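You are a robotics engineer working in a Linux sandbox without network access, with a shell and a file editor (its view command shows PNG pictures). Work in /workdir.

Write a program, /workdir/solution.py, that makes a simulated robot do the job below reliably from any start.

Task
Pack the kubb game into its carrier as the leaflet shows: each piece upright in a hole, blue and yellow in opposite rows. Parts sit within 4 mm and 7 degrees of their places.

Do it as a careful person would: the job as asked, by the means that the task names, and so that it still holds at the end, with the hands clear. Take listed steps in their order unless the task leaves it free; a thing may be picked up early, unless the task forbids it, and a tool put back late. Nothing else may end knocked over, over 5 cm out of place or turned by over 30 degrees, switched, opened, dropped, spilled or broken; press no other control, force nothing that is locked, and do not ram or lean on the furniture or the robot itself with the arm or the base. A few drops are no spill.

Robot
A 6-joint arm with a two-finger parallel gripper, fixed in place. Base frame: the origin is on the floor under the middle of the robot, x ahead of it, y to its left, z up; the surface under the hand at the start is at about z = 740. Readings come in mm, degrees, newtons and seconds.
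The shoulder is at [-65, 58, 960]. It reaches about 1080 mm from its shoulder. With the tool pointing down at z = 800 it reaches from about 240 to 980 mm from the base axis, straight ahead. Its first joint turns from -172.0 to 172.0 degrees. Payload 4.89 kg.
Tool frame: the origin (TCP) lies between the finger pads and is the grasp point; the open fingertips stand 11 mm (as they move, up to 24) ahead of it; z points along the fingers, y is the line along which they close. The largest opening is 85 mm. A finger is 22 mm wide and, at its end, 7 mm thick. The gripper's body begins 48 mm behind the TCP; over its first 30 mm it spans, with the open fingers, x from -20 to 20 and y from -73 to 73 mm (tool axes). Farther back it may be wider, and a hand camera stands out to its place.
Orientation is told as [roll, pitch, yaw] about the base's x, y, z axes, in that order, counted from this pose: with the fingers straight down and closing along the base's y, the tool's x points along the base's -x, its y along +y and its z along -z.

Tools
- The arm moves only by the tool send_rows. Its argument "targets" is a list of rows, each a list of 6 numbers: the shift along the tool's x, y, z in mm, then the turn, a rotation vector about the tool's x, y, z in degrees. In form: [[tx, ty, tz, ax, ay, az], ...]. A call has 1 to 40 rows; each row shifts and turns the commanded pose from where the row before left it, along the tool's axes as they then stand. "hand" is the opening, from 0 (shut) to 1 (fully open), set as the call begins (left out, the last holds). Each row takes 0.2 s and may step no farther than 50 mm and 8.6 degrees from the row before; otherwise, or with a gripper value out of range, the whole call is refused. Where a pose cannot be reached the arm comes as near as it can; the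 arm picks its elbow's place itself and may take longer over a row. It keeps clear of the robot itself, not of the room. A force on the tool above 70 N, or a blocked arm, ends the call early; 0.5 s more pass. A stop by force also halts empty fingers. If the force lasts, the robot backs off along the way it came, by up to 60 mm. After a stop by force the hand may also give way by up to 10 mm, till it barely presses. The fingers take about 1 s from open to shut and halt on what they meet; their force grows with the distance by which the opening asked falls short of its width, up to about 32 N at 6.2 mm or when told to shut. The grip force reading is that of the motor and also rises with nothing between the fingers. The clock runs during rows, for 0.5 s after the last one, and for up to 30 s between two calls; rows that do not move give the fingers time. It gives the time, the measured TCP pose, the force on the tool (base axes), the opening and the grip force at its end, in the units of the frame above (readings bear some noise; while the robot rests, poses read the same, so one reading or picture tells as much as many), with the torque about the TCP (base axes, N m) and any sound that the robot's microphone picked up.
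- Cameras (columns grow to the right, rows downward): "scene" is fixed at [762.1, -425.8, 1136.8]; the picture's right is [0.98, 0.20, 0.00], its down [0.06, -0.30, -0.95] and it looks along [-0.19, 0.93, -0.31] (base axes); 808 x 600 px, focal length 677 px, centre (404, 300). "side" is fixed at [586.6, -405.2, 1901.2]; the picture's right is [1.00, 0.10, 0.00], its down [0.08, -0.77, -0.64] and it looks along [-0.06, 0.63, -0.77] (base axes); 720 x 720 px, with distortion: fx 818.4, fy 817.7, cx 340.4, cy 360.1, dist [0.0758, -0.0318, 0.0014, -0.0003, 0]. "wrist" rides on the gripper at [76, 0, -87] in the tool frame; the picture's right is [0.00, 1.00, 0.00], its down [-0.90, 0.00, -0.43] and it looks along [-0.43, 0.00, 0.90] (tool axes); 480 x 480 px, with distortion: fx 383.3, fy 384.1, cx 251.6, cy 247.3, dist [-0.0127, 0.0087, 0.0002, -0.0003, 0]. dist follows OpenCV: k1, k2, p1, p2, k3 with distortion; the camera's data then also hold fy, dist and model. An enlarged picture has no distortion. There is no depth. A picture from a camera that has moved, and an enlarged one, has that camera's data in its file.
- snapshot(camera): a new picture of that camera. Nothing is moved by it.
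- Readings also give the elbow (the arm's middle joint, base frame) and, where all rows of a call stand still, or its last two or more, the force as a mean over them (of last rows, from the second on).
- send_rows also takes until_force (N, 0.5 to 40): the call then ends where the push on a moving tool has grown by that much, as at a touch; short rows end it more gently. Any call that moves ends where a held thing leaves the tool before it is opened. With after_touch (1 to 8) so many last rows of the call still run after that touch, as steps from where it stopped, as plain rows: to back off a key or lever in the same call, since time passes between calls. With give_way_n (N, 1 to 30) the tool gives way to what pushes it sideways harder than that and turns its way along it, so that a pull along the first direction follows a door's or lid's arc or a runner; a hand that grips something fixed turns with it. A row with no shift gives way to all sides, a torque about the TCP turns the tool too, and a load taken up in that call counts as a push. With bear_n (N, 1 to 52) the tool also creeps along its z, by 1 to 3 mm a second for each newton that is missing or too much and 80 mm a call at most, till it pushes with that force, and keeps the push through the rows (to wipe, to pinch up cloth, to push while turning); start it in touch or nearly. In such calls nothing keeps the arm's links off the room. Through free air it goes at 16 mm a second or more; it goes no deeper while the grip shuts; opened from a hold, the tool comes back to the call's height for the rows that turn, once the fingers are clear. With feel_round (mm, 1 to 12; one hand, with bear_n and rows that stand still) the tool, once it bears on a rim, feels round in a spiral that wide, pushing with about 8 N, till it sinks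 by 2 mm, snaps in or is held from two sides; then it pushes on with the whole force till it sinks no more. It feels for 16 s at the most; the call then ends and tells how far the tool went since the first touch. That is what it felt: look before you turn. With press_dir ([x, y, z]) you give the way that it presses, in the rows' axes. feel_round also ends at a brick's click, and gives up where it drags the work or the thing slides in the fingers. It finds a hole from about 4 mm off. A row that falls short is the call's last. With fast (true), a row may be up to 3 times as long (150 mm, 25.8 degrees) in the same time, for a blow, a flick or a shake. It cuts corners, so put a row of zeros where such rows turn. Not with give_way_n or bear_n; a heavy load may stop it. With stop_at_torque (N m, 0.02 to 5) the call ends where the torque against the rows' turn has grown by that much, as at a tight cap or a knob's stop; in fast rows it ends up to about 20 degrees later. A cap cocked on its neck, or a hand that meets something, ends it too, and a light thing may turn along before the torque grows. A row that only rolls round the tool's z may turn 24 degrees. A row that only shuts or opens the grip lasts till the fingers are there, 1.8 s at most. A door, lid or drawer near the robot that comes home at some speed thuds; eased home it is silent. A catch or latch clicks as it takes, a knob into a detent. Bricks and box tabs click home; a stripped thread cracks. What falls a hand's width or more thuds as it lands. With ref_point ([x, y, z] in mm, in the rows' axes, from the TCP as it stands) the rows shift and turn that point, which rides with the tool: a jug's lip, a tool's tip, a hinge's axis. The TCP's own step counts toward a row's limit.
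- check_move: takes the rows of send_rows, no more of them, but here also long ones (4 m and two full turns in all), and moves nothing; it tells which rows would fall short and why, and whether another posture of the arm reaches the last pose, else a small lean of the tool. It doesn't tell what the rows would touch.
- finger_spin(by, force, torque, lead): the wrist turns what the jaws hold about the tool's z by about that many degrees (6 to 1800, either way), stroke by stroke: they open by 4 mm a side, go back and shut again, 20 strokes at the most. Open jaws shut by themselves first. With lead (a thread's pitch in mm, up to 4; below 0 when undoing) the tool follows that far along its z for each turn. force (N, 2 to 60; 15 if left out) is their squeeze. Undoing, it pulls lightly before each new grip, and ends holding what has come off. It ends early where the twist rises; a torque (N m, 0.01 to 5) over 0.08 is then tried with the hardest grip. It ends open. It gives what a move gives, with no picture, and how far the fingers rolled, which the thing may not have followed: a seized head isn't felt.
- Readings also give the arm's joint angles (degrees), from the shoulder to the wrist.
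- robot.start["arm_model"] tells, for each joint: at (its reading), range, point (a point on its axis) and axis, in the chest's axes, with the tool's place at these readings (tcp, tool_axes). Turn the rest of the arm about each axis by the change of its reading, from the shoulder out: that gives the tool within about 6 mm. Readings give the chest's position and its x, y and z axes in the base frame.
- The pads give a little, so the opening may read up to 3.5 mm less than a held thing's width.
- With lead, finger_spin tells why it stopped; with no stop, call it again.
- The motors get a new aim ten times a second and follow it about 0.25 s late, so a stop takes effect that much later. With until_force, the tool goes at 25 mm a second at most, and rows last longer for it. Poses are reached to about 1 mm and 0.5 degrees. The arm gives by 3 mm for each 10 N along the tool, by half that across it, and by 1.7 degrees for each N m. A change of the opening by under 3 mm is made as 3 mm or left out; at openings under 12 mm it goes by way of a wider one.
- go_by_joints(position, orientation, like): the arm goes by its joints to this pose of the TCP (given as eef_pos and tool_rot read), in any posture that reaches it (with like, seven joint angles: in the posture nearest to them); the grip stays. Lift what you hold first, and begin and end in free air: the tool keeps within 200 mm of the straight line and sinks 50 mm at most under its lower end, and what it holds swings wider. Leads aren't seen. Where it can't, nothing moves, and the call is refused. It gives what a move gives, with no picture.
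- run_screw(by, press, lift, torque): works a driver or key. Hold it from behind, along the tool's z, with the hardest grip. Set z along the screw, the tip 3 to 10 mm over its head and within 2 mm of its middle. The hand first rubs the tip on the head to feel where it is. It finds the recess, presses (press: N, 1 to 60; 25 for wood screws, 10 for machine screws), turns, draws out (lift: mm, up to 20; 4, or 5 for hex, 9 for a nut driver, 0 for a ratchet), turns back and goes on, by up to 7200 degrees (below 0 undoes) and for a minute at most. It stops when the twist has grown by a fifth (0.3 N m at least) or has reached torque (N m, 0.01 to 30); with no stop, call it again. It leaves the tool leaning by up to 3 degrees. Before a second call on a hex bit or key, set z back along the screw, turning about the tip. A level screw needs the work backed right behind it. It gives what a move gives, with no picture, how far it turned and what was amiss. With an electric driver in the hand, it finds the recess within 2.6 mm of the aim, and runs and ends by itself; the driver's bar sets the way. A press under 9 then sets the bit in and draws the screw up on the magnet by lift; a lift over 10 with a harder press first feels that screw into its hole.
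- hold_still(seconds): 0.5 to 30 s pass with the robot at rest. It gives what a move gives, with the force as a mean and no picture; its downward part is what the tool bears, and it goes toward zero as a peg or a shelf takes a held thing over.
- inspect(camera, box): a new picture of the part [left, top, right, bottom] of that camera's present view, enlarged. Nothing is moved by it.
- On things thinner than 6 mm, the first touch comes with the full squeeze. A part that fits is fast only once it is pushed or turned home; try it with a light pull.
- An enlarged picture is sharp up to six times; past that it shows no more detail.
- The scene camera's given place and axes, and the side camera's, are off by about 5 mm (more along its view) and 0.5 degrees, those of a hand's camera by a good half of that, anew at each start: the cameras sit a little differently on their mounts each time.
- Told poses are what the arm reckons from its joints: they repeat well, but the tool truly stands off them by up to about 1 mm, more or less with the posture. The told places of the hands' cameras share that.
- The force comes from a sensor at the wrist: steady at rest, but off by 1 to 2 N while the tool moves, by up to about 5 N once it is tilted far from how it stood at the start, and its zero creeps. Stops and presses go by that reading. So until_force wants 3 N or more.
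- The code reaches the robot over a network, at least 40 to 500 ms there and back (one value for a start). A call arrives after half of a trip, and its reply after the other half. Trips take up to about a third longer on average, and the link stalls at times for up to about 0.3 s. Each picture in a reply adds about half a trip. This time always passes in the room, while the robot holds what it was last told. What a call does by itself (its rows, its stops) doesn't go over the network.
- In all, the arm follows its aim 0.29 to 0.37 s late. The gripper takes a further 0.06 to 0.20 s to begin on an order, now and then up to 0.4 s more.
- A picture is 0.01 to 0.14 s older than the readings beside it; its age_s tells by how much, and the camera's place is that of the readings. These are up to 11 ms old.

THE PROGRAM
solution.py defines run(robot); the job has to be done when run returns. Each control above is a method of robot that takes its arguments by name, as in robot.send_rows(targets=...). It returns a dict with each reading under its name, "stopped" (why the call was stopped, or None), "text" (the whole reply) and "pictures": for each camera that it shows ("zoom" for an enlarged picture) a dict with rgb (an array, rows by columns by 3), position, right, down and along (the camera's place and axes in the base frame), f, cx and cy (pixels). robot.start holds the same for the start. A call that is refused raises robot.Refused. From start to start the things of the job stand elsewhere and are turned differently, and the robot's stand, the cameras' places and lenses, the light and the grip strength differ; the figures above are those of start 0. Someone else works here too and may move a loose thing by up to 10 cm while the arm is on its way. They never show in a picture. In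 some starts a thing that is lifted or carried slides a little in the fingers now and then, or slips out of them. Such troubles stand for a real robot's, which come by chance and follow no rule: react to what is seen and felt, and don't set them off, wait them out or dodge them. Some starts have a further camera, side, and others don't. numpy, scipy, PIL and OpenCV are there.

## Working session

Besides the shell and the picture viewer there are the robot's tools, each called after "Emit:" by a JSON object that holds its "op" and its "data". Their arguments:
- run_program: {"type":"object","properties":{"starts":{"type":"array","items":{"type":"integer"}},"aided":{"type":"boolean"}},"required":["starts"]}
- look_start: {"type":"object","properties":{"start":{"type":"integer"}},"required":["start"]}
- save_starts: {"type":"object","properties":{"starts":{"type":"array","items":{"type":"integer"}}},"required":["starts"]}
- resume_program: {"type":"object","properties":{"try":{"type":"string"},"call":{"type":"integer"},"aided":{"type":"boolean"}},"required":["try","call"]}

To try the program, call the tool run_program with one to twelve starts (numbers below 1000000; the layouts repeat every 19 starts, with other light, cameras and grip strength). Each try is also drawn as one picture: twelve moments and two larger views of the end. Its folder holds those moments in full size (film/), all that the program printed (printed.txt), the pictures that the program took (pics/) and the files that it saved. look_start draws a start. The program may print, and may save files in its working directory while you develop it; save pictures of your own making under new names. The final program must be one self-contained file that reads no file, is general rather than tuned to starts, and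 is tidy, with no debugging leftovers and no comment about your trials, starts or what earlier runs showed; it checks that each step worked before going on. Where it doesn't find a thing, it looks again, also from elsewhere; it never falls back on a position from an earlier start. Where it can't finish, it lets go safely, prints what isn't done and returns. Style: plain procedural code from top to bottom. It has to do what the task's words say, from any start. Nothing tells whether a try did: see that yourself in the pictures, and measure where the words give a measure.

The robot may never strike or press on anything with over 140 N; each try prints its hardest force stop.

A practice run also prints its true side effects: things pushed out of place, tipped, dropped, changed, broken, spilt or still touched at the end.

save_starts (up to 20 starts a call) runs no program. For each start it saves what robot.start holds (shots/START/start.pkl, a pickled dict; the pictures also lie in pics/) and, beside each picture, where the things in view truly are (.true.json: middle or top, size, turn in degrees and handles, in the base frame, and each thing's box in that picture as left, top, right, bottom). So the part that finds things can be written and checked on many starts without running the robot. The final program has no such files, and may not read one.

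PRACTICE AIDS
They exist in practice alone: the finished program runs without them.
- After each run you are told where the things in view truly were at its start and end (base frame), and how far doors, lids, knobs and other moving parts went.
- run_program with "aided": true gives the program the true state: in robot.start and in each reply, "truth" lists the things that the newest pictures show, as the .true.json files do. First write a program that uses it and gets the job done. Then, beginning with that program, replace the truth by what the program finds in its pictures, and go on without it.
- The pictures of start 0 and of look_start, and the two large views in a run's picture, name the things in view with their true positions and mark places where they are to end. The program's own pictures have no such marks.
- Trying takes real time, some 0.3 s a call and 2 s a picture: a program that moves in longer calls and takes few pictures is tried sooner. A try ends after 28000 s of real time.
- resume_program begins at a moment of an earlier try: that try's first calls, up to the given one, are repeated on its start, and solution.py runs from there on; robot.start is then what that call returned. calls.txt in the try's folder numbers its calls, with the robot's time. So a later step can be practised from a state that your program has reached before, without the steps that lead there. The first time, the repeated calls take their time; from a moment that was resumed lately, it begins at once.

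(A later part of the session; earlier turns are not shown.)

```bash
cd /workdir && cat src/10_head.py src/20_arm.py src/50_plan.py
```

```text
"""Packs the kubb game in the leaflet's order: yellow row, blue row, king, batons.

Things are found by fitting their known shapes to the edges in the pictures. Each piece gets a grasp, a hole and a
path that keep clear of the rest; it is measured again in the fingers above its hole and lowered by touch.
Lengths are in mm and angles in degrees; a pose is a position p and a rotation matrix R in the base frame.
"""
import functools
import itertools
from types import SimpleNamespace

import cv2
import numpy as np
from scipy.spatial.transform import Rotation

UP = np.array([0.0, 0.0, 1.0])
CORNERS = np.array(list(itertools.product((-1.0, 1.0), repeat=3)))
DEBUG = False
TOOL_DOWN = np.diag([-1.0, 1.0, -1.0])
CAMERA_AT = np.array([75.7, 0.6, -86.9])
CAMERA_AXES = np.array([[0.0, 1.0, 0.0], [-0.9029, 0.0, -0.4298], [-0.4298, 0.0, 0.9029]]).T
FULL_OPENING = 85.0
TABLE_Z = 740.0
BOARD = 8.0

ORDER = ("yellow", "blue", "king", "baton")
COUNT = {"yellow": 5, "blue": 5, "king": 1, "baton": 6}
HALF = {"yellow": (18, 18, 42.5), "blue": (18, 18, 42.5), "king": (22, 22, 67.5), "baton": (12, 12, 80),
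        "carrier": (150, 94, 20), "leaflet": (210, 2, 148.5)}
TRUST = (0.66, 0.56, 0.47)
SURE = 0.5
CROWN = 15.0
ROUNDING = 1.5
BEVEL = 2.4
LEAFLET_LEAN = 30.0
HOLE_DEPTH = 32.0
BLOCK_HOLES = [(x, y) for y in (-64, 64) for x in (-108, -54, 0, 54, 108)]
BATON_HOLES = [(x, 0) for x in (-126, -88, -50, 50, 88, 126)]
KING_HOLE = (0, 0)
PLAY = 0.75
HOLES = {**dict.fromkeys(BLOCK_HOLES, 18.75), **dict.fromkeys(BATON_HOLES, 12.75), KING_HOLE: 22.75}
VIEW_ERROR = {"wrist": (0.25, 0.05), "scene": (0.3, 0.01), "side": (0.3, 0.01)}
MOUNT_ERROR = {"wrist": (3, 0.4), "scene": (6, 0.5), "side": (6, 0.5)}

LEANS = (-60, -52, -45, -37, -30, -20, -10, 0, 10, 20, 30, 45)
DEPTHS = {"yellow": (10, 23), "blue": (10, 23), "king": (10, 25), "baton": (9, 1)}
BITE = 9.5
LIFT = 70.0
LINK_RADIUS = 68.0
NUDGES = ((0, 0), (0, 0), (2, 0), (-2, 0), (0, 2), (0, -2))
PATIENCE = 10


# ---------------------------------------------------------------- geometry

def unit(v):
    return v / np.maximum(np.linalg.norm(v, axis=-1, keepdims=True), 1e-9)


def turn(vector):
    return Rotation.from_rotvec(vector, degrees=True).as_matrix()


def turn_vector(R):
    return Rotation.from_matrix(R).as_rotvec(degrees=True)


def heading(v):
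    return np.degrees(np.arctan2(v[..., 1], v[..., 0]))


def angle_between(a, b):
    return np.degrees(np.arccos(np.clip(np.sum(a * b, axis=-1), -1, 1)))


def make_thing(kind, p, R):
    """A piece's long axis is its own z; hole is set once it is packed."""
    return SimpleNamespace(kind=kind, p=np.array(p, float), R=np.array(R, float), half=np.array(HALF[kind], float),
                           hole=None)


def parts_of(thing):
    """The solids of a thing as (middle, half size) in its own frame."""
    parts = [(np.zeros(3), thing.half)]
    if thing.kind == "king":
        parts += [(np.array([x, y, thing.half[2] + CROWN / 2]), np.array([5.5, 5.5, CROWN / 2]))
                  for x in (-16, 16) for y in (-16, 16)]
    return parts


def solids_of(things):
    """Boxes and cylinders as (p, R, half size, is round)."""
    return [(t.p + t.R @ middle, t.R, half, t.kind == "baton") for t in things for middle, half in parts_of(t)]


def tip_reach(opening):
    """How far the fingertips stand ahead of the TCP."""
    return np.sqrt(57.5 ** 2 - (opening / 2 - 5.7) ** 2) - 33.0


def hand_solids(p, R, opening):
    """The gripper with its camera; the first four solids are the fingers."""
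    h, tip = opening / 2, tip_reach(opening)
    pairs = [((0, h + 3.75, tip - 19), (11, 3.75, 19), 0),
             ((0, h + 10.5, tip - 25), (8, 3.5, 18), 0),
             ((0, h + 16, tip - 48), (14, 16, 10), 0),
             ((0, (h + 84) / 2, (tip - 126) / 2), (14, 7, 30), np.degrees(np.arctan2(35 - h, 47))),
             ((0, (h + 21) / 2, (tip - 122) / 2), (19.5, 6, 33), np.degrees(np.arctan2(6 - h, 52)))]
    boxes = [((x, side * y, z), half, (side * lean, 0, 0)) for (x, y, z), half, lean in pairs for side in (-1, 1)]
    boxes += [((0, 0, -58), (16, 27, 10), (0, 0, 0)), ((0, 0, -82), (16, 62, 14), (0, 0, 0)),
              ((-41, 0, -102), (11, 16, 19), (0, 0, 0)), ((54, 0, -117), (20, 6, 5), (0, -25, 0)),
              ((80, 0, -100), (13, 14, 13), (0, -25, 0))]
    solids = [(p + R @ at, R @ turn(lean), np.array(half, float), False) for at, half, lean in boxes]
    return solids + [(p - 195 * R[:, 2], R, np.array([39.0, 39.0, 97.0]), True)]


def hidden_by(solids, eye, points, margin):
    """Which points lie inside one of the solids or, as seen from eye, behind one that is grown by margin."""
    hidden = distance_to(solids, points, 0.0) < -2
    for p, R, half, is_round in solids:
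        start, ray, size = (eye - p) @ R, (points - eye) @ R + 1e-9, half + margin
        low, high = (-size - start) / ray, (size - start) / ray
        enter, leave = np.minimum(low, high).max(axis=1), np.maximum(low, high).min(axis=1)
        if is_round:
            a, b = np.sum(ray[:, :2] ** 2, axis=1), ray[:, :2] @ start[:2]
            root = np.sqrt(np.maximum(b * b - a * (start[:2] @ start[:2] - size[0] ** 2), 0))
            enter, leave = np.maximum(enter, (-b - root) / a), np.minimum(leave, (-b + root) / a)
        hidden |= (enter < leave) & (enter > 0) & (enter + leave < 2)
    return hidden


def distance_to(solids, points, far=30.0):
    """Each point's distance to the nearest solid, up to far; below zero inside one."""
    flat = points.reshape(-1, 3)
    nearest = np.full(len(flat), far)
    for p, R, half, is_round in solids:
        extent = np.abs(R) @ half + far
        near = np.flatnonzero(np.abs(flat[:, 0] - p[0]) < extent[0])
        for i in (2, 1):
            near = near[np.abs(flat[near, i] - p[i]) < extent[i]]
        local = np.abs((flat[near] - p) @ R)
        if is_round:
            local[:, 0], local[:, 1] = np.hypot(local[:, 0], local[:, 1]), 0
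        x, y, z = (local - half).T
        outside = np.sqrt(np.maximum(x, 0) ** 2 + np.maximum(y, 0) ** 2 + np.maximum(z, 0) ** 2)
        nearest[near] = np.minimum(nearest[near], outside + np.minimum(np.maximum(np.maximum(x, y), z), 0))
    return nearest.reshape(points.shape[:-1])


def skin_of(solids, spacing):
    """Points on the surface of the solids."""
    points = []
    for p, R, half, is_round in solids:
        ticks = [np.linspace(-1, 1, int(np.ceil(2 * h / spacing)) + 1) for h in half]
        grid = np.stack(np.meshgrid(*ticks), axis=-1).reshape(-1, 3)
        grid = grid[np.abs(grid).max(axis=1) == 1]
        if is_round:
            grid[:, :2] /= np.maximum(np.linalg.norm(grid[:, :2], axis=1, keepdims=True), 1)
        points.append(p + (grid * half) @ R.T)
    return np.vstack(points)


def overlaps(thing, others, depth):
    core = thing.p + np.outer(np.linspace(-0.8, 0.8, 9) * thing.half[2], thing.R[:, 2])
    points = np.vstack([skin_of(solids_of([thing])[:1], 12), core])
    for other in others:
        inside = points[distance_to(solids_of([other]), points) < (3 if other.kind == "leaflet" else -depth)]
        if other.kind == "carrier":
            local = ((inside - other.p) @ other.R)[:, None, :2]
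            inside = inside[np.all(np.abs(local - list(HOLES)).max(axis=2) > np.array(list(HOLES.values())) + depth, 1)]
        if len(inside):
            return True
    return False


# ---------------------------------------------------------------- the arm's reach

def read_arm(start):
    model = start["arm_model"]
    points, axes = np.array(model["point"]), np.array(model["axis"])
    upper_arm, forearm = (np.linalg.norm(np.cross(link, axes[1])) for link in np.diff(points[2:5], axis=0))
    return SimpleNamespace(shoulder=points[0] + start["chest position"], upper_arm=upper_arm, forearm=forearm,
                           offset=(points[5] - points[0]) @ axes[1], wrist=(points[5] - points[6]) @ axes[5],
                           hand=(model["tcp"] - points[5]) @ axes[6], limits=np.delete(model["range"], 2, axis=0))


def solve_arm(arm, p, R):
    """For an array of tool poses: the six joint angles, and the places of the elbow and the three wrist joints."""
    x, z = R[..., 0], R[..., 2]
    last = p - arm.hand * z - arm.shoulder
    swing = np.radians(heading(last)) - np.arcsin(np.minimum(arm.offset / np.hypot(last[..., 0], last[..., 1]), 1))
    ahead = np.stack([np.cos(swing), np.sin(swing), np.zeros_like(swing)], axis=-1)
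    left = np.cross(UP, ahead)
    link = unit(np.cross(z, left))
    middle = last - arm.wrist * link
    first = middle - arm.offset * left
    cosine = (np.sum(first ** 2, axis=-1) - arm.upper_arm ** 2 - arm.forearm ** 2) / (2 * arm.upper_arm * arm.forearm)
    bend = np.arccos(np.clip(cosine, -1, 1))
    lean = (np.arctan2(np.sum(first * ahead, axis=-1), first[..., 2])
            - np.arctan2(arm.forearm * np.sin(bend), arm.upper_arm + arm.forearm * np.cos(bend)))
    nod = lean + bend - np.arctan2(np.sum(link * ahead, axis=-1), link[..., 2]) + np.pi / 2
    sway = np.radians(angle_between(z, left))
    roll = np.arctan2(np.sum(np.cross(x, link) * z, axis=-1), -np.sum(link * x, axis=-1))
    elbow = arm.upper_arm * (np.sin(lean)[..., None] * ahead + np.cos(lean)[..., None] * UP)
    return (np.degrees(np.stack([swing, lean, bend, nod, sway, roll], axis=-1)),
            arm.shoulder + np.stack([elbow, first, middle, last], axis=-2))


def within_reach(arm, p, R):
    """True where no joint is near its end and the wrist is not folded flat."""
    angles, _ = solve_arm(arm, p, R)
    return (np.all((angles > arm.limits[:, 0] + 4) & (angles < arm.limits[:, 1] - 4), axis=-1)
            & (np.abs(angles[..., 4] - 90) < 68))


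def arm_solids(arm, p, R):
    """Cylinders round the arm's links and joint housings."""
    elbow, first, middle, last = solve_arm(arm, p, R)[1]
    aside, down = unit(middle - first), unit(last - middle)
    links = [(arm.shoulder + 138 * aside, elbow + 138 * aside, 58), (elbow - 48 * aside, elbow + 210 * aside, 62),
             (elbow, first, 44), (first - 58 * aside, middle, 43), (middle - 62 * down, last, 43),
             (last - 62 * R[:, 2], last + 80 * R[:, 2], 43)]
    return [((a + b) / 2, turn(unit(np.cross(UP, b - a)) * angle_between(UP, unit(b - a))),
             np.array([radius, radius, np.linalg.norm(b - a) / 2]), True) for a, b, radius in links]


def path_between(arm, start, end, step=45.0):
    """Poses along a straight line on which the hand rolls the way round that its joint allows."""
    (p0, R0), (p1, R1) = start, end
    rolls = solve_arm(arm, np.array([p0, p1]), np.array([R0, R1]))[0][:, 5]
    swivel = unit(np.cross(R0[:, 2], R1[:, 2])) * angle_between(R0[:, 2], R1[:, 2])
    twist = turn_vector((turn(swivel) @ R0).T @ R1)[2]
    twist += 360 * np.round((rolls[1] - rolls[0] - twist) / 360)
    count = int(max(np.linalg.norm(p1 - p0), 5.6 * np.hypot(twist, np.linalg.norm(swivel))) / step) + 1
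    share = np.arange(1, count + 1)[:, None] / count
    return p0 + share * (p1 - p0), turn(share * swivel) @ R0 @ turn(share * twist * UP)


def path_through(arm, poses, step=45.0):
    legs = [path_between(arm, a, b, step) for a, b in zip(poses, poses[1:])]
    return np.concatenate([leg[0] for leg in legs]), np.concatenate([leg[1] for leg in legs])


# ---------------------------------------------------------------- planning

@functools.lru_cache(maxsize=None)
def hand_skin(opening):
    """Points on the hand, in the tool frame; all but the fingers get a small margin."""
    solids = hand_solids(np.zeros(3), np.eye(3), opening)
    grown = [(p, R, half + 1.5, is_round) for p, R, half, is_round in solids[4:]]
    return np.vstack([skin_of(solids[:4], 6), skin_of(grown[:-1], 12), skin_of(grown[-1:], 16)])


def obstacles(job, but=None):
    solids = solids_of(thing for thing in [job.carrier] + job.pieces if thing is not None and thing is not but)
    if job.leaflet is not None:
        sheet = job.leaflet
        top = sheet.p + sheet.half[2] * sheet.R[:, 2]
        solids += [(sheet.p, sheet.R, sheet.half + 10, False),
                   (np.r_[top[:2], sheet.p[2]], sheet.R @ turn([LEAFLET_LEAN, 0, 0]), sheet.half + [0, 30, -25], False)]
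    return solids


def clearance(job, p, R, skin, solids):
    """For an array of tool poses: how far the skin and the arm's wrist keep off the solids; -1 if out of reach."""
    room = np.full(len(p), -1.0)
    reached = within_reach(job.arm, p, R)
    if reached.any():
        p, R = p[reached], R[reached]
        points = p[:, None] + skin @ R.transpose(0, 2, 1)
        joints = solve_arm(job.arm, p, R)[1]
        links = np.concatenate([joints[:, 1:] + share * (joints[:, :-1] - joints[:, 1:]) for share in (0, 0.2, 0.5)], 1)
        room[reached] = np.min([distance_to(solids, points).min(axis=1),
                                distance_to(solids, links, LINK_RADIUS + 30).min(axis=1) - LINK_RADIUS,
                                points[:, skin[:, 2] < -16, 2].min(axis=1) - job.table_z - BOARD,
                                links[..., 2].min(axis=1) - LINK_RADIUS - job.table_z - BOARD], axis=0)
    return room


def pose_costs(job, p, R, opening, solids):
    """How awkward it is to come straight down to each pose; infinite where it can't be done."""
    tilt = angle_between(R[..., 2], -UP)
    fair = (tilt < 62) & within_reach(job.arm, p + LIFT * UP, R)
    room = np.full(len(p), -1.0)
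    room[fair] = clearance(job, p[fair], R[fair], hand_skin(opening), solids)
    angles = solve_arm(job.arm, p, R)[0]
    costs = (16 / np.clip(room, 0.1, 16) + (tilt / 50) ** 2 + (20 / np.maximum(angles[:, 2], 1)) ** 2
             + ((angles[:, 4] - 90) / 70) ** 4 + (angles[:, 5] / 200) ** 2)
    return np.where(room > 1.0, costs, np.inf)


def grip_on(piece, lean, depth):
    """The tool's pose on a piece whose z points up: depth under its top and leaning about the closing line, with the
    camera on the low side if lean is negative. The pads don't stick out past the piece, so it may lie on a board."""
    sine, cosine = np.sin(np.radians(abs(lean))), np.cos(np.radians(lean))
    corner = tip_reach(2 * piece.half[0]) * sine + 11 * abs(cosine)
    aside = (corner - BITE) * np.clip(lean / 30, -1, 1)
    return np.array([aside, 0, piece.half[2] - depth]), turn([0, lean, 0]) @ TOOL_DOWN


def like_turns(piece):
    """All the frames in which the piece looks the same."""
    R, step = piece.R, 90
    if piece.kind == "baton" and abs(R[2, 2]) > 0.95:
        step = 30
    elif piece.kind == "baton":
        level = unit(np.cross(UP, R[:, 2]))
        R, step = np.c_[np.cross(level, R[:, 2]), level, R[:, 2]], 180
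    flips = (0,) if piece.kind == "king" else (0, 180)
    return np.array([R @ turn([flip, 0, 0]) @ turn(spin * UP) for flip in flips for spin in range(0, 360, step)])


def best_pose(job, piece, grip, places, turns, gaps, extra):
    """The cheapest of the tool poses that have this grip on the piece, were it at one of the places and turns, or
    None. gaps are the spaces to try between the open pads and the piece."""
    p, R = places + turns @ grip[0], turns @ grip[1]
    solids, best = obstacles(job, piece), None
    for rank, gap in enumerate(gaps):
        if best is not None and best.cost < 3 + 2.5 * rank:
            break
        opening = 2 * (piece.half[0] + gap)
        costs = pose_costs(job, p, R, opening, solids) + 2.5 * rank + extra
        i = costs.argmin()
        if costs[i] < (np.inf if best is None else best.cost):
            best = SimpleNamespace(cost=costs[i], p=p[i], R=R[i], opening=opening, frame=turns[i], grip=grip,
                                   piece=piece, hole=None)
    return best


def cheapest(choices):
    return min((choice for choice in choices if choice is not None), key=lambda choice: choice.cost, default=None)


def plan_pick(job, piece, grip):
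    """The best way to get this grip on the piece; ways that have failed cost more."""
    turns = like_turns(piece)
    p, R = piece.p + turns @ grip[0], turns @ grip[1]
    failed = sum((np.linalg.norm(p - pick.p, axis=1) < 12) & (np.sum(R * pick.R, axis=(1, 2)) > 2.9)
                 for pick in job.failed_picks)
    return best_pose(job, piece, grip, piece.p, turns, (7.0, 3.0), 3.0 * failed)


def seat_of(job, kind, hole):
    """Where the middle of a packed piece is."""
    return job.carrier.p + job.carrier.R @ np.r_[hole, job.carrier.half[2] - HOLE_DEPTH + HALF[kind][2]]


def assign_holes(job):
    """Each kind's holes, from the far end to the near one, so that a leaning hand finds its side free."""
    away = np.copysign(1, (job.carrier.p - job.arm.shoulder) @ job.carrier.R)
    holes = {"yellow": [hole for hole in BLOCK_HOLES if hole[1] * away[1] > 0], "king": [KING_HOLE],
             "blue": [hole for hole in BLOCK_HOLES if hole[1] * away[1] < 0], "baton": BATON_HOLES}
    return {kind: sorted(row, key=lambda hole: -hole[0] * away[0]) for kind, row in holes.items()}


def free_holes(job, kind):
    taken = [piece.hole for piece in job.pieces]
    return [hole for hole in job.holes[kind] if hole not in taken]


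def plan_place(job, piece, grip, like=None):
    """The best way to put the piece, so gripped, into a hole; the first free hole, or a way like an earlier one, is
    preferred. A piece can only slide across the closing line, so the scene camera should look along that line."""
    turns = job.carrier.R @ turn(np.outer(np.arange(0, 360, 15 if piece.kind == "baton" else 90), UP))
    sight = unit((job.carrier.p - job.whole_view["scene"].p) * [1, 1, 0])
    extra = (turns[:, :, 0] @ sight) ** 4 * (1.5 if piece.kind == "baton" else 0.3)
    holes = free_holes(job, piece.kind)
    if like is not None:
        extra = 4.0 * (np.sum(turns * (job.carrier.R @ like.spin), axis=(1, 2)) < 2.99)
        holes.sort(key=lambda hole: hole != like.hole)
    others = solids_of(t for t in job.pieces if t is not piece)
    best = None
    for rank, hole in enumerate(holes):
        if best is not None and best.cost < 10 * rank + 2:
            break
        seat = seat_of(job, piece.kind, hole)
        shaft = (seat + 60 * UP, job.carrier.R, piece.half + 60 * UP, piece.kind == "baton")
        place = best_pose(job, piece, grip, seat, turns, (4.0, 2.0), extra + 10 * rank)
        if place is not None and distance_to(others, skin_of([shaft], 10)).min() > 2:
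            place.hole, place.spin = hole, job.carrier.R.T @ place.frame
            best = cheapest([best, place])
    return best


def plan_packing(job, pieces):
    """The easiest way to take one of these like pieces to a hole, or None."""
    plans, depths = [], DEPTHS[pieces[0].kind]
    for lean, depth in itertools.product(LEANS, depths):
        pick = cheapest(plan_pick(job, piece, grip_on(piece, lean, depth)) for piece in pieces)
        place = pick and plan_place(job, pick.piece, pick.grip)
        if place is not None:
            cost = pick.cost + place.cost + max(lean, 0) / 8 + depths.index(depth)
            plans.append(SimpleNamespace(cost=cost, pick=pick, place=place))
    return cheapest(plans)


def plan_rest(job, piece, grip, keep_clear=()):
    """A free place on the blocks' board for a piece in this grip, from which it can then be taken to be packed."""
    if len(job.board_spots) < 2:
        return None
    stands = piece.kind != "baton" and grip[1][2, 2] < -0.7
    solids = obstacles(job, piece)
    spots = job.rng.dirichlet(np.full(len(job.board_spots), 0.12), 1000) @ job.board_spots
    spots += 5 * unit(spots.mean(axis=0) - spots)
    spots += piece.half[2 if stands else 0] * UP
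    turns = turn(np.outer(job.rng.uniform(0, 360, len(spots)), UP))
    turns = turns @ turn([0, 0 if stands else np.copysign(90, grip[1][0, 2]), 0])
    skin = spots[:, None] + (skin_of(solids_of([piece]), 10) - piece.p) @ piece.R @ turns.transpose(0, 2, 1)
    room = distance_to(solids + list(keep_clear), skin).min(axis=1)
    some = [i for i in np.argsort(-room)[:250] if room[i] > 8]
    if not some:
        return None
    spots, turns = spots[some], turns[some]
    next_grips = [grip_on(piece, lean, DEPTHS[piece.kind][0]) for lean in ((0, -20) if stands else (-45, -52))]
    next_costs = np.min([pose_costs(job, spots + frames @ p, frames @ R, 2 * piece.half[0] + 14, solids)
                         for p, R in next_grips for frames in (turns, turns @ turn(180 * UP))], axis=0)
    return best_pose(job, piece, grip, spots, turns, (5.0,), next_costs + 30 / room[some])


def plan_setting_aside(job, piece, price, keep_clear=()):
    """A plan to move the piece to a better place on the board, or None."""
    grips = [grip_on(piece, lean, DEPTHS[piece.kind][0]) for lean in LEANS]
    if abs(piece.R[2, 2]) < 0.9:
        grips += [grip_on(piece, lean, share * piece.half[2])
                  for lean in (-90, -75, -105, -60, -120, -135) for share in (1.0, 0.6, 1.4, 0.2, 1.8)]
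    picks = [pick for pick in (plan_pick(job, piece, grip) for grip in grips) if pick is not None]
    for pick in sorted(picks, key=lambda pick: pick.cost + abs(pick.grip[0][2]) / 60)[:3]:
        place = plan_rest(job, piece, pick.grip, keep_clear)
        if place is not None:
            return SimpleNamespace(cost=pick.cost + place.cost + price, pick=pick, place=place)
    return None


def plans_for_neighbours(job, piece):
    """Plans to set aside a loose piece that, alone or with a second one, keeps the hand from this piece."""
    near = [t for t in job.pieces if t is not piece and t.hole is None and np.linalg.norm(t.p - piece.p) < 160]
    plans = []
    for count in (1, 2):
        for gone in itertools.permutations(near, count):
            cleared = SimpleNamespace(**vars(job))
            cleared.pieces = [t for t in job.pieces if not any(t is other for other in gone)]
            pick = cheapest(plan_pick(cleared, piece, grip_on(piece, lean, DEPTHS[piece.kind][0]))
                            for lean in (-52, -25, 0))
            if pick is None or pick.cost > 7:
                continue
            hand = hand_solids(pick.p, pick.R, pick.opening)
            if all(distance_to(hand, skin_of(solids_of([t]), 8)).min() < 8 for t in gone):
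                plans.append(plan_setting_aside(job, gone[0], 3 + 3 * count + pick.cost, hand))
        if any(plans):
            break
    return plans


def plan_step(job, pieces):
    """The next move for these like pieces: to pack one or, where that is tight, first to move it or a neighbour."""
    plans = [plan_packing(job, pieces)]
    if plans[0] is None or plans[0].pick.cost > 8:
        for piece in pieces:
            plans += [plan_setting_aside(job, piece, 8)] + plans_for_neighbours(job, piece)
    return cheapest(plans)


def plan_route(job, start, goal, skin, solids):
    """Poses that lead up, across and down to the goal, as low as keeps well clear; else the clearest, or None."""
    ends = clearance(job, np.array([start[0], goal[0]]), np.array([start[1], goal[1]]), skin, solids)
    inward = [unit((job.arm.shoulder - p) * [1, 1, 0]) for p, _ in (start, goal)]
    best = (min(2.0, ends.min() - 1), None)
    for rise, *pulls in sorted(itertools.product(range(0, 361, 30), (0, 80, 200), (0, 80, 200)), key=sum):
        level = min(start[0][2], goal[0][2]) + rise
        tops = [(np.r_[p[:2], max(p[2], level)] + pull * way, R) for (p, R), pull, way in zip((start, goal), pulls, inward)]
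        p, R = path_through(job.arm, [start] + tops + [goal])
        if not within_reach(job.arm, p[1:], R[1:]).all():
            continue
        legs = [start if pulls[0] else tops[0]] + tops + [goal if pulls[1] else tops[1]]
        room = clearance(job, *path_through(job.arm, legs, 20), skin, solids).min()
        if room > best[0]:
            best = (room, tops + [goal])
        if room > 24:
            break
    return best[1]
```

```bash
cd /workdir && cat src/60_robot.py src/65_track.py src/70_act.py src/90_run.py
```

```text
# ---------------------------------------------------------------- moving and looking

def tool_pose(job):
    turned = Rotation.from_euler("xyz", job.reading["tool_rot"], degrees=True).as_matrix()
    return np.array(job.reading["eef_pos"], float), turned @ TOOL_DOWN


def move(job, poses, opening=None, step=45.0, rest=1, **options):
    """Takes the tool, and the held piece with it, through the poses; False if it was stopped on the way."""
    p, R = tool_pose(job)
    rows = []
    if poses:
        for next_p, next_R in zip(*path_through(job.arm, [(p, R)] + list(poses), step)):
            rows.append(np.r_[(next_p - p) @ R, turn_vector(R.T @ next_R)].tolist())
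            p, R = next_p, next_R
    rows += [[0.0] * 6] * rest
    if opening is not None:
        options["hand"] = float(min(opening / FULL_OPENING, 1.0))
    for first in range(0, len(rows), 40):
        job.reading = job.robot.send_rows(targets=rows[first:first + 40], **options)
        if job.reading["stopped"]:
            break
    if job.held is not None:
        p, R = tool_pose(job)
        job.held.R = R @ job.grip[1].T
        job.held.p = p - job.held.R @ job.grip[0]
    return not job.reading["stopped"]


def shift(job, by, **options):
    p, R = tool_pose(job)
    return move(job, [(p + by, R)], **options)


def note_grip(job):
    """Stores the tool's pose in the held piece's frame."""
    p, R = tool_pose(job)
    job.grip = (p - job.held.p) @ job.held.R, job.held.R.T @ R


def still_held(job):
    return abs(job.reading["opening"] + 1 - 2 * job.held.half[0]) < 4


def travel(job, goal, opening=None):
    """Goes to the goal over everything that is known; False if there is no way or the arm was stopped."""
    start = tool_pose(job)
    skins = [hand_skin(round(width)) for width in (job.reading["opening"], opening) if width is not None]
    if job.held is not None:
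        skins.append((skin_of(solids_of([job.held]), 12) - start[0]) @ start[1])
    route = plan_route(job, start, goal, np.vstack(skins), obstacles(job, job.held))
    return route is not None and move(job, route, opening)


def look(job, camera, things=None):
    """A new picture, enlarged to just show the things if some are given."""
    p, R = tool_pose(job)
    whole = job.whole_view[camera]
    size = np.array(whole.rgb.shape[1::-1])
    low, high = np.zeros(2), size
    if things:
        if camera == "wrist":
            whole.told_p, whole.told_R = p + R @ CAMERA_AT, R @ CAMERA_AXES
        place_view(whole, np.zeros(6))
        pixels = project(whole, np.vstack([t.p + (CORNERS * (t.half + 12)) @ t.R.T for t in things]))
        span = size * np.clip(np.max(np.ptp(pixels, axis=0) / size), 0.17, 1)
        low = np.clip((pixels.min(axis=0) + pixels.max(axis=0) - span) / 2, 0, size - span)
        high = low + span
    picture = job.robot.inspect(camera=camera, box=np.r_[low, high].round().astype(int).tolist())["pictures"]["zoom"]
    return make_view(picture, camera, whole.mount, hand_solids(p, R, job.reading["opening"]) + arm_solids(job.arm, p, R))


def look_fixed(job, things=None):
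    return [look(job, camera, things) for camera in job.fixed_cameras]


def look_from(job, target, distance, yaw, pitch, things=None):
    """A list of the wrist picture that faces the target, or an empty one if the arm can't get there. yaw counts from
    the side that faces the robot. The pose is drawn in or pushed out till it is within reach and clear."""
    outward = unit((target - job.arm.shoulder) * [1, 1, 0])
    R = turn((heading(outward) + yaw) * UP) @ turn([0, pitch, 0]) @ TOOL_DOWN
    p = target - R @ (CAMERA_AT + distance * CAMERA_AXES[:, 2])
    places = p - np.outer(sorted(range(-300, 500, 20), key=abs), outward)
    turns = np.tile(R, (len(places), 1, 1))
    fair = clearance(job, places, turns, hand_skin(FULL_OPENING), obstacles(job)) > 25
    fair &= solve_arm(job.arm, places, turns)[0][:, 2] > 25
    if fair.any() and travel(job, (places[fair.argmax()], R), FULL_OPENING):
        return [look(job, "wrist", things)]
    return []


# ---------------------------------------------------------------- keeping track of things

def things_of(job):
    return [job.carrier] + job.pieces + ([job.leaflet] if job.leaflet else [])


def loose_pieces(job, kind=None):
    return [t for t in job.pieces if t.hole is None and t is not job.held and kind in (None, t.kind)]


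def missing(job, kind):
    return COUNT[kind] - sum(piece.kind == kind for piece in job.pieces)


def forget(job, piece):
    job.pieces = [other for other in job.pieces if other is not piece]
    job.forgotten.append(piece)
    job.lost_at = np.r_[piece.p[:2], job.table_z + 20]
    if piece is job.held:
        job.held = None


def follow_carrier(job):
    for piece in job.pieces:
        if piece.hole is not None:
            piece.p, piece.R = seat_of(job, piece.kind, piece.hole), job.carrier.R


def hole_under(job, piece):
    """The hole, of those meant for it, in which the piece stands upright and fully down, or None."""
    upright = piece.R[2, 2] if piece.kind == "king" else abs(piece.R[2, 2])
    for hole in job.holes[piece.kind]:
        if upright > np.cos(np.radians(5)) and np.linalg.norm(piece.p - seat_of(job, piece.kind, hole)) < 4:
            return hole
    return None


def track_carrier(job, views):
    """Checks that the carrier is where it was, and finds it again if not; False if these views don't show it."""
    carrier = job.carrier
    was = carrier.p, carrier.R
    share, samples = edge_support(carrier, views, things_of(job))
    DEBUG and share < .85 and print("  carrier", round(share, 2), samples)
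    if share > 0.65 or samples < 60:
        return True
    seek_nearby(carrier, views, things_of(job), carrier.p, freedom((130, 130, 0), (0, 0, 40)))
    follow_carrier(job)
    fit([(carrier, freedom((3, 3, 0.1), (0.02, 0.02, 2)))], views, things_of(job), (4, 3, 2, 1.5, 1), VIEW_ERROR)
    follow_carrier(job)
    share, samples = edge_support(carrier, views, things_of(job))
    DEBUG and print("  carrier again", round(share, 2), samples, (carrier.p - was[0]).round(1))
    if share > 0.65 and samples >= 60:
        return True
    carrier.p, carrier.R = was
    follow_carrier(job)
    return False


def drop_moved_pieces(job, views):
    """Forgets the loose pieces that these views should show but don't."""
    for piece in loose_pieces(job):
        share, samples = piece_support(piece, views, things_of(job))
        if samples > 25 and share < SURE:
            DEBUG and print("  doubt", piece.kind, piece.p.round(), round(share, 2), round(samples))
            if share < SURE / 2 or refine_piece(piece, views, things_of(job), job.table_z)[0] < SURE:
                forget(job, piece)


def check_packed(job, views, pieces):
    """Forgets those of the packed pieces that these views don't show standing in their holes."""
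    if not track_carrier(job, views):
        return
    for piece in pieces:
        fit([(piece, freedom((1, 1, 1), (1.5, 1.5, 1.5)))], views, things_of(job), (3, 2, 1.5), VIEW_ERROR)
        share, samples = edge_support(piece, views, things_of(job))
        DEBUG and print("  packed", round(share, 2), round(samples), np.linalg.norm(piece.p - seat_of(job, piece.kind, piece.hole)).round(1), angle_between(piece.R[:, 2], UP).round(1))
        if samples > 25 and (share < SURE or hole_under(job, piece) is None):
            forget(job, piece)
    follow_carrier(job)


def add_missing_pieces(job, views, middle, radius):
    """Takes the clearest finds first. A faint one doesn't count where pieces have come to nothing again and again."""
    phantoms = [t for t in job.forgotten if sum(np.linalg.norm(t.p - other.p) < 15 for other in job.forgotten) > 2]
    for least, on_board, kind in itertools.product(TRUST, (True, False), ("king", "blue", "yellow", "baton")):
        known = things_of(job) + (phantoms if least < TRUST[0] else [])
        job.pieces += find_pieces(kind, missing(job, kind), views, known, make_grid(middle, radius, 5), job.table_z,
                                  on_board, least)


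def sweep(job, middle, yaw, pitch, bearings, stretch=1.0):
    """Wrist pictures from high up along an arc round the robot, begun at its nearer end."""
    spoke = (middle - job.arm.shoulder) * [stretch, stretch, 1]
    targets = job.arm.shoulder + turn(np.outer(bearings, UP)) @ spoke
    if np.linalg.norm(targets[[0, -1]] - tool_pose(job)[0], axis=1).argmin():
        targets = targets[::-1]
    return [view for target in targets for view in look_from(job, target, 480, yaw, pitch)]


def calibrate_fixed_camera(job, views):
    """Corrects a fixed camera's mount on the carrier; False if its pictures don't agree with the carrier then."""
    top = job.carrier.p + job.carrier.half[2] * UP
    seen = find_carrier(views, make_grid(top, 260, 2), top[2])
    if seen is not None:
        right, down = (project(views[0], np.r_[seen.p[:2], top[2]]) - project(views[0], top)) / views[0].f
        views[0].mount[3:5] = np.degrees([down, -right])
    for view in views:
        place_view(view, np.zeros(6))
    fit([(job.carrier, np.zeros((6, 6)))], views, things_of(job), (4, 3, 3, 2, 1.5), None, MOUNT_ERROR)
    DEBUG and print("  cal", views[0].camera, seen is not None, np.round(edge_support(job.carrier, views, things_of(job)), 2))
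    return edge_support(job.carrier, views, things_of(job))[0] > SURE


def survey(job):
    """Finds the carrier, the leaflet and the pieces, and on them the cameras' true mounts; False with no carrier."""
    top = TABLE_Z + 2 * HALF["carrier"][2]
    everywhere = make_grid(job.arm.shoulder, 1100, 4)
    shift(job, max(TABLE_Z + 360 - tool_pose(job)[0][2], 0) * UP)
    carrier = find_carrier(look_fixed(job), everywhere, top)
    if carrier is None:
        ahead = job.arm.shoulder + 750 * unit((tool_pose(job)[0] - job.arm.shoulder) * [1, 1, 0])
        carrier = find_carrier(sweep(job, np.r_[ahead[:2], top], 0, 10, range(-80, 81, 20)), everywhere, top)
    if carrier is None:
        return False
    views = sweep(job, carrier.p, -120, 25, range(-38, 39, 19))
    views += sweep(job, carrier.p, -30, 12, range(-36, 37, 18), 1.12)
    fixed = look_fixed(job, [carrier])
    job.leaflet = find_leaflet(views + look_fixed(job), carrier, job.arm.shoulder)
    job.carrier = carrier = find_carrier(views, make_grid(carrier.p, 300, 3), top) or carrier
    close = [view for yaw, pitch in ((-110, 5), (0, -15), (110, 5)) for view in look_from(job, carrier.p, 350, yaw, pitch)]
    views += close
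    free = freedom((10, 10, 3), (0.05, 0.05, 3))
    fit([(carrier, free)], close, [], (10, 8, 6, 4, 3, 2), VIEW_ERROR, MOUNT_ERROR)
    fit([(carrier, free)], views, [], (3, 2, 1.5, 1), VIEW_ERROR, MOUNT_ERROR)
    for pair in zip(fixed, look_fixed(job, [carrier])):
        if not calibrate_fixed_camera(job, pair):
            job.fixed_cameras.remove(pair[0].camera)
    job.table_z = lowest(carrier)
    add_missing_pieces(job, views + look_fixed(job), carrier.p, 750)
    views += look_fixed(job, [carrier]) + look_fixed(job, things_of(job))
    fit([(thing, freedom((3, 3, 0.3), (0.05, 0.05, 3))) for thing in [carrier] + job.pieces], views, things_of(job),
        (4, 3, 2, 1.5, 1, 1), VIEW_ERROR, MOUNT_ERROR)
    job.table_z = lowest(carrier)
    job.holes = assign_holes(job)
    job.board_spots = [np.r_[t.p[:2], job.table_z + BOARD] for t in job.pieces
                       if t.kind in ("yellow", "blue") and abs(lowest(t) - job.table_z - BOARD) < 2]
    return True


def search(job, place=None):
    """Looks from several sides round the place, or over the whole table; True if no piece is missing after that."""
    views = []
    if place is None:
        place, radius = job.carrier.p, 750
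        for stretch in (0.9, 1.12):
            views += sweep(job, place, job.rng.uniform(-140, 140), 20, range(-48, 49, 16), stretch)
    else:
        radius = 300
        yaws = np.array([-100, 0, 100]) * np.copysign(1, solve_arm(job.arm, *tool_pose(job))[0][5])
        views += [view for yaw in yaws + job.rng.uniform(-25, 25) for view in look_from(job, place, 400, yaw, 10)]
    views += look_fixed(job, things_of(job))
    DEBUG and note("search", job, views, (place, radius))
    track_carrier(job, views)
    drop_moved_pieces(job, views)
    add_missing_pieces(job, views, place, radius)
    for piece in loose_pieces(job):
        piece.hole = hole_under(job, piece)
    job.lost_at = None
    DEBUG and print("search", radius, [missing(job, kind) for kind in ORDER])
    return not any(missing(job, kind) for kind in ORDER)


def measure_in_hand(job):
    """Measures the held piece and the carrier together; False if the piece's edges don't bear the result out."""
    piece, carrier = job.held, job.carrier
    views = [look(job, "wrist")] + look_fixed(job, [piece, carrier])
    if not track_carrier(job, views):
        return False
    p, R = tool_pose(job)
    errors = {"wrist": (0.1, 0.03), "scene": (1.0, 0.02), "side": (1.0, 0.02)}
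    was = piece.p, piece.R, carrier.p  # DEBUG
    DEBUG and note("in_hand", job, views)
    seek_nearby(piece, views, things_of(job), p + 8 * R[:, 2], freedom((22, 0, 22), (0, 25, 0), R))
    fit([(piece, freedom((1.5, 0.3, 1.5), (0.15, 1.5, 0.2), R)), (carrier, freedom((0.5, 0.5, 0.3), (0.02, 0.02, 0.15)))],
        views, things_of(job), (2, 1.5, 1, 1), errors)
    follow_carrier(job)
    note_grip(job)
    share, samples = edge_support(piece, views, things_of(job))
    DEBUG and print("  in hand", ((piece.p - was[0]) @ was[1]).round(1), (turn_vector(piece.R @ was[1].T) @ was[1]).round(1), "carrier", (carrier.p - was[2]).round(1),
                    [tuple(np.round(edge_support(piece, [v], things_of(job)), 2).tolist()) for v in views])
    return share > SURE


# ---------------------------------------------------------------- taking and placing

def pick_up(job, pick):
    """Takes the piece after a close look; False if things weren't as expected."""
    piece = pick.piece
    if not travel(job, (pick.p + LIFT * UP, pick.R), pick.opening):
        return False
    views = [look(job, "wrist")] + look_fixed(job, [t for t in job.pieces if np.linalg.norm(t.p - piece.p) < 200])
    DEBUG and note("hover", job, views, piece)
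    track_carrier(job, views)
    drop_moved_pieces(job, views)
    if job.lost_at is not None:
        return False
    was = piece.p  # DEBUG
    if piece.kind == "baton":
        seek_nearby(piece, views, things_of(job), piece.p, freedom((0, 0, 40), (0, 0, 0), piece.R))
    support, _ = refine_piece(piece, views, things_of(job), job.table_z)
    DEBUG and print("  close", round(support, 2), (piece.p - was).round(1))
    if support < SURE:
        forget(job, piece)
        return False
    pick.frame = piece.R = max(like_turns(piece), key=lambda frame: np.sum(frame * pick.frame))
    pick.p, pick.R = piece.p + piece.R @ pick.grip[0], piece.R @ pick.grip[1]
    if clearance(job, pick.p[None], pick.R[None], hand_skin(pick.opening), obstacles(job, piece))[0] < 0.3:
        return False
    move(job, [(pick.p + (LIFT - 10) * UP, pick.R)], rest=0)
    if move(job, [(pick.p, pick.R)], step=5, until_force=6):
        move(job, [], 0, rest=3)
        p, R = tool_pose(job)
        piece.p = piece.p - (piece.p - p) @ R[:, 1] * R[:, 1]
        piece.R = turn(np.degrees(np.cross(piece.R[:, 1], R[:, 1]))) @ piece.R
        job.held = piece
        note_grip(job)
        if still_held(job) and shift(job, LIFT * UP, step=25, rest=0) and still_held(job):
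            return True
    forget(job, piece)
    let_go(job, pick.opening)
    return False


def let_go(job, opening):
    job.held = None
    move(job, [], max(opening, job.reading["opening"] + 4), rest=2)
    shift(job, LIFT * UP, step=30)


def aim(job, place, height):
    """The tool pose that holds the piece upright with its foot at this height above the hole."""
    frame = job.carrier.R @ place.spin
    middle = seat_of(job, job.held.kind, place.hole) + (HOLE_DEPTH + height) * UP
    return middle + frame @ job.grip[0], frame @ job.grip[1]


def foot_offset(job, place):
    """Where the held piece's foot is, counted from the middle of the hole's rim."""
    piece, carrier = job.held, job.carrier
    return piece.p - piece.half[2] * piece.R[:, 2] - carrier.p - carrier.R @ np.r_[place.hole, carrier.half[2]]


def insert(job, place):
    """Lowers the held piece to the hole's bottom by touch, trying a little aside when it meets the rim."""
    for nudge in NUDGES:
        move(job, [aim(job, place, 6)], step=20)
        miss = foot_offset(job, place) * [1, 1, 0] - job.carrier.R[:, :2] @ nudge
        if np.linalg.norm(miss) > 0.5:
            shift(job, -miss)
        shift(job, -(foot_offset(job, place)[2] + HOLE_DEPTH + 14) * UP, step=2, rest=0, until_force=10)
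        DEBUG and print("   bottom", foot_offset(job, place).round(1), bool(job.reading["stopped"]))
        if not still_held(job):
            return False
        if job.reading["stopped"] and foot_offset(job, place)[2] < -HOLE_DEPTH / 2:
            return True
        shift(job, max(10 - foot_offset(job, place)[2], 8) * UP, step=10)
        if not (still_held(job) and measure_in_hand(job)):
            return False
    return False


def pack_held(job, place):
    """Carries the held piece to a hole, puts it in, lets go and checks it; False if it is still held or was lost."""
    piece = job.held
    high = 2 * piece.half[2] - HOLE_DEPTH + 30
    if not (travel(job, aim(job, place, high)) and still_held(job) and measure_in_hand(job)):
        return False
    first, place = place, plan_place(job, piece, job.grip, place)
    if place is None:
        return False
    if place.hole != first.hole or np.sum(place.spin * first.spin) < 2.99:
        DEBUG and print("  new place", place.hole, round(place.cost, 1))
        if not (travel(job, aim(job, place, high)) and still_held(job) and measure_in_hand(job)):
            return False
    move(job, [aim(job, place, high - 10)], step=25, rest=0)
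    if not (move(job, [aim(job, place, 10)], step=5, until_force=8) and still_held(job) and measure_in_hand(job)
            and insert(job, place)):
        return False
    let_go(job, place.opening)
    piece.hole = place.hole
    follow_carrier(job)
    check_packed(job, [look(job, "wrist")] + look_fixed(job, [piece, job.carrier]), [piece])
    return True


def lower_and_let_go(job, opening):
    """Lowers the held piece till it rests on what is under it."""
    if still_held(job):
        shift(job, (job.table_z - lowest(job.held)) * UP, step=2, rest=0, until_force=4)
    if not still_held(job):
        forget(job, job.held)
    let_go(job, opening)


def set_down(job, place):
    """Stands or lays the held piece at the place, or right below if there is no way there."""
    middle = place.p - place.frame @ place.grip[0]
    travel(job, (middle + place.frame @ job.grip[0] + 30 * UP, place.frame @ job.grip[1]))
    lower_and_let_go(job, place.opening)


def carry_out(job, plan):
    """Moves one piece as planned; True if that has packed it. A piece that won't go in is put back."""
    piece = plan.pick.piece
    DEBUG and print(piece.kind, piece.p.round(), plan.place.hole, round(plan.pick.cost), round(plan.place.cost), job.reading["time_s"])
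    if pick_up(job, plan.pick):
        if plan.place.hole is None:
            set_down(job, plan.place)
            return False
        if pack_held(job, plan.place):
            return True
        DEBUG and print("  PLACE FAILED", job.reading["stopped"], job.reading["opening"])
        if still_held(job):
            set_down(job, plan.pick)
        else:
            forget(job, piece)
            let_go(job, plan.place.opening)
    DEBUG and print("  FAILED", job.reading["stopped"], job.reading["opening"])
    job.failed_picks.append(plan.pick)
    return False


# ---------------------------------------------------------------- the job

def unfinished(job):
    return [kind for kind in ORDER if free_holes(job, kind)]


def pack_kind(job, kind):
    """Packs the pieces of one kind, looking again after each setback, till all are in or nothing more helps."""
    setbacks = 0
    while free_holes(job, kind) and setbacks < PATIENCE:
        if job.lost_at is not None and not search(job, job.lost_at):
            search(job)
        pieces = loose_pieces(job, kind)
        plan = plan_step(job, pieces) if pieces else None
        if plan is not None and carry_out(job, plan):
            setbacks = 0
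            continue
        setbacks += 1 if plan is not None else 3
        DEBUG and plan is None and print("no plan", kind, len(pieces))
        DEBUG and plan is None and note("no plan", job, [])
        if plan is None and pieces:
            forget(job, pieces[job.rng.integers(len(pieces))])
        elif plan is None or setbacks % 4 == 0:
            search(job)


def check_packing(job):
    """Looks at the carrier from above and forgets each piece that isn't in its hole."""
    top = job.carrier.p + 60 * UP
    views = [view for yaw in (-60, 60) for view in look_from(job, top, 380, yaw, 10)]
    packed = [piece for piece in job.pieces if piece.hole is not None]
    check_packed(job, views + look_fixed(job, packed + [job.carrier]), packed)


def run(robot):
    job = SimpleNamespace(robot=robot, reading=robot.start, arm=read_arm(robot.start), rng=np.random.default_rng(0),
                          whole_view={camera: make_view(picture, camera, np.zeros(6), [])
                                      for camera, picture in robot.start["pictures"].items()},
                          fixed_cameras=[camera for camera in robot.start["pictures"] if camera != "wrist"],
                          table_z=TABLE_Z, carrier=None, leaflet=None, pieces=[], holes=None, board_spots=None,
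                          held=None, grip=None, lost_at=None, forgotten=[], failed_picks=[])
    try:
        if not survey(job):
            print("Nothing is packed: the carrier was not found.")
            return
        DEBUG and note("survey", job, [])
        DEBUG and print("survey", [missing(job, kind) for kind in ORDER], job.table_z, job.leaflet is None, list(job.whole_view))
        if any(missing(job, kind) for kind in ORDER):
            search(job)
        for _ in range(3):
            for kind in ORDER:
                pack_kind(job, kind)
            check_packing(job)
            if not unfinished(job):
                break
    except robot.Refused as refusal:
        print("The robot refused a call:", refusal)
        if job.held is not None:
            lower_and_let_go(job, 2 * job.held.half[0] + 8)
    left = {kind: COUNT[kind] - sum(t.kind == kind and t.hole is not None for t in job.pieces) for kind in ORDER}
    if any(left.values()):
        print("Not packed:", ", ".join(f"{count} x {kind}" for kind, count in left.items() if count))
    else:
        print("All pieces stand in their holes.")
```

```bash
cd /workdir/runs/015_start201 && ls; grep -n "" log.txt | sed -n '/\[403\]/,$p' | cut -c1-260 | head -60; grep -n "meet the robot" texts.txt | head -3 | cut -c1-600
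```

```text
calls.txt
film
film.png
log.txt
notes.pkl
pics
printed.txt
solution.py
texts.txt
185:[403]   packed 0.94 100 0.5 0.2
186:[403] baton [632. 275. 760.] (-126, 0) 2 2 792.5
187:[406]   carrier 0.0 0.0
188:[406]   close 0.78 [ 0.1 -0.7  0.1]
189:[411]   !! None {'out of reach, approached as far as the arm can': "row 18 (row 18: the arm would meet the robot's body; short by 9.0 mm and 2.0 degrees)", "joints allow a turn about the tool's z of": [190.0, -150.0]} 23.5 [236.4, 332.6, 1087.0]
190:[413]   in hand [-0.3  0.4 -0.4] [ 0.1 -0.1 -0. ] carrier [ 0.2 -0.2 -0. ] [(1.0, 59.0), (0.98, 67.2)]
191:[414]   !! None {'out of reach, approached as far as the arm can': "row 1 (row 1: the arm would meet the robot's body; short by 20.0 mm and 1.0 degrees)", "joints allow a turn about the tool's z of": [190.0, -150.0]} 23.5 [236.5, 332.6, 1086.9]
192:[415]   !! None {'out of reach, approached as far as the arm can': "row 1 (row 1: the arm would meet the robot's body; short by 4.0 mm and 0.0 degrees)", "joints allow a turn about the tool's z of": [190.0, -150.0]} 23.5 [236.5, 332.6, 1086.9]
193:[417]   in hand [-0.   0.2 -0. ] [ 0.  0. -0.] carrier [ 0. -0. -0.] [(1.0, 59.0), (0.98, 67.2)]
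194:[418]   !! None {'out of reach, approached as far as the arm can': "row 1 (row 1: the arm would meet the robot's body; short by 19.0 mm and 0.0 degrees)", "joints allow a turn about the tool's z of": [190.0, -150.0]} 23.5 [236.5, 332.6, 1086.9]
195:[419]   !! None {'out of reach, approached as far as the arm can': "row 1 (row 1: the arm would meet the robot's body; short by 40.0 mm and 0.0 degrees)", "joints allow a turn about the tool's z of": [190.0, -150.0]} 23.5 [236.5, 332.6, 1086.9]
196:[422]    bottom [-34.2 -72.  145.9] False
197:[425]   in hand [ 0.2 -0.3  0. ] [-0.  0.  0.] carrier [ 0.1  0.  -0. ] [(1.0, 59.0), (0.98, 67.2)]
198:[426]   !! None {'out of reach, approached as far as the arm can': "row 1 (row 1: the arm would meet the robot's body; short by 19.0 mm and 0.0 degrees)", "joints allow a turn about the tool's z of": [190.0, -150.0]} 23.5 [236.6, 332.6, 1084.8]
199:[427]   !! None {'out of reach, approached as far as the arm can': "row 1 (row 1: the arm would meet the robot's body; short by 40.0 mm and 0.0 degrees)", "joints allow a turn about the tool's z of": [190.0, -150.0]} 23.5 [236.6, 332.6, 1084.8]
200:[430]    bottom [-33.8 -72.5 137.2] False
201:[433]   in hand [-0.1  0.1 -0. ] [-0.1 -0.   0. ] carrier [ 0. -0. -0.] [(0.98, 59.0), (0.98, 67.2)]
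202:[434]   !! None {'out of reach, approached as far as the arm can': "row 1 (row 1: the arm would meet the robot's body; short by 18.0 mm and 0.0 degrees)", "joints allow a turn about the tool's z of": [190.0, -150.0]} 23.5 [236.9, 332.5, 1076.9]
203:[435]   !! None {'out of reach, approached as far as the arm can': "row 1 (row 1: the arm would meet the robot's body; short by 41.0 mm and 0.0 degrees)", "joints allow a turn about the tool's z of": [190.0, -150.0]} 23.5 [236.9, 332.5, 1076.9]
204:[438]    bottom [-34.1 -73.1 130.5] False
205:[441]   in hand [ 0.1 -0.   0.1] [-0.1 -0.   0. ] carrier [-0.1  0.2  0. ] [(0.97, 59.0), (0.98, 66.2)]
206:[442]   !! None {'out of reach, approached as far as the arm can': "row 1 (row 1: the arm would meet the robot's body; short by 19.0 mm and 0.0 degrees)", "joints allow a turn about the tool's z of": [190.0, -150.0]} 23.5 [236.6, 332.2, 1069.8]
207:[443]   !! None {'out of reach, approached as far as the arm can': "row 1 (row 1: the arm would meet the robot's body; short by 39.0 mm and 0.0 degrees)", "joints allow a turn about the tool's z of": [190.0, -150.0]} 23.5 [236.6, 332.2, 1069.9]
208:[446]    bottom [-34.  -73.6 123.5] False
209:[449]   in hand [-0.2 -0.  -0.1] [-0. -0.  0.] carrier [ 0.  -0.1  0. ] [(0.98, 59.0), (0.98, 65.2)]
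210:[450]   !! None {'out of reach, approached as far as the arm can': "row 1 (row 1: the arm would meet the robot's body; short by 19.0 mm and 0.0 degrees)", "joints allow a turn about the tool's z of": [190.0, -150.0]} 23.5 [236.6, 331.6, 1063.1]
211:[451]   !! None {'out of reach, approached as far as the arm can': "row 1 (row 1: the arm would meet the robot's body; short by 41.0 mm and 0.0 degrees)", "joints allow a turn about the tool's z of": [190.0, -150.0]} 23.5 [236.6, 331.6, 1063.1]
212:[454]    bottom [-34.  -73.8 117.9] False
213:[457]   in hand [-0.  -0.   0.1] [-0.  0.  0.] carrier [-0.1 -0.1 -0.1] [(0.97, 59.0), (0.98, 65.2)]
214:[458]   !! None {'out of reach, approached as far as the arm can': "row 1 (row 1: the arm would meet the robot's body; short by 18.0 mm and 0.0 degrees)", "joints allow a turn about the tool's z of": [190.0, -150.0]} 23.5 [235.8, 331.7, 1057.2]
215:[459]   !! None {'out of reach, approached as far as the arm can': "row 1 (row 1: the arm would meet the robot's body; short by 40.0 mm and 0.0 degrees)", "joints allow a turn about the tool's z of": [190.0, -150.0]} 23.5 [235.8, 331.7, 1057.3]
216:[462]    bottom [-34.5 -74.  112.2] False
217:[465]   in hand [-0.3 -0.  -0.4] [-0. -0.  0.] carrier [-0.  -0.1 -0. ] [(1.0, 59.0), (0.98, 65.2)]
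218:[465]   PLACE FAILED None 23.5
219:[469]   FAILED None 38.4
220:[469] baton [634. 274. 761.] (-126, 0) 2 2 984.2
221:[472]   carrier 0.0 0.0
222:[472]   doubt baton [634. 274. 761.] 0.47 161
223:[472]   close 0.75 [-0. -0.  0.]
224:[477]   !! None {'out of reach, approached as far as the arm can': "row 15 (row 15: the arm would meet the robot's body; short by 17.0 mm and 5.0 degrees)", "joints allow a turn about the tool's z of": [190.0, -150.0]} 23.5 [297.4, 399.2, 1061.4]
225:[479]   in hand [ 0.8  0.3 -2.7] [-0.  -1.3  0. ] carrier [-0.   0.1 -0. ] [(0.94, 53.0), (0.96, 66.9)]
226:[480]   !! None {'out of reach, approached as far as the arm can': "row 1 (row 1: the arm would meet the robot's body; short by 13.0 mm and 4.0 degrees)", "joints allow a turn about the tool's z of": [190.0, -150.0]} 23.5 [297.6, 399.1, 1061.3]
227:[483]   in hand [ 0.4 -0.1 -1.9] [-0.  -0.1  0. ] carrier [-0.1  0.3  0.1] [(1.0, 53.0), (0.86, 66.9)]
228:[486]    bottom [  0.3   1.1 -33.1] True
229:[490]   packed 0.92 107 0.4 0.2
230:[495]   packed 0.97 136 0.4 0.3
231:[495]   packed 0.98 107 0.7 0.1
232:[495]   packed 0.95 145 0.6 0.1
233:[495]   packed 0.94 108 0.5 0.6
234:[495]   packed 0.94 106 0.4 0.3
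235:[495]   packed 0.95 107 0.1 0.1
236:[495]   packed 0.95 146 1.2 1.0
237:[495]   packed 0.95 128 0.7 0.4
238:[495]   packed 0.94 140 1.0 0.4
239:[495]   packed 0.97 126 0.4 0.6
240:[495]   packed 0.89 180 0.4 0.2
241:[495]   packed 0.9 157 1.0 0.2
242:[495]   packed 0.83 184 1.0 0.5
243:[495]   packed 0.92 144 0.8 0.1
244:[495]   packed 0.79 184 0.6 0.5
3358:out of reach, approached as far as the arm can: row 18 (row 18: the arm would meet the robot's body; short by 9.0 mm and 2.0 degrees)
3372:out of reach, approached as far as the arm can: row 1 (row 1: the arm would meet the robot's body; short by 20.0 mm and 1.0 degrees)
3386:out of reach, approached as far as the arm can: row 1 (row 1: the arm would meet the robot's body; short by 4.0 mm and 0.0 degrees)
```

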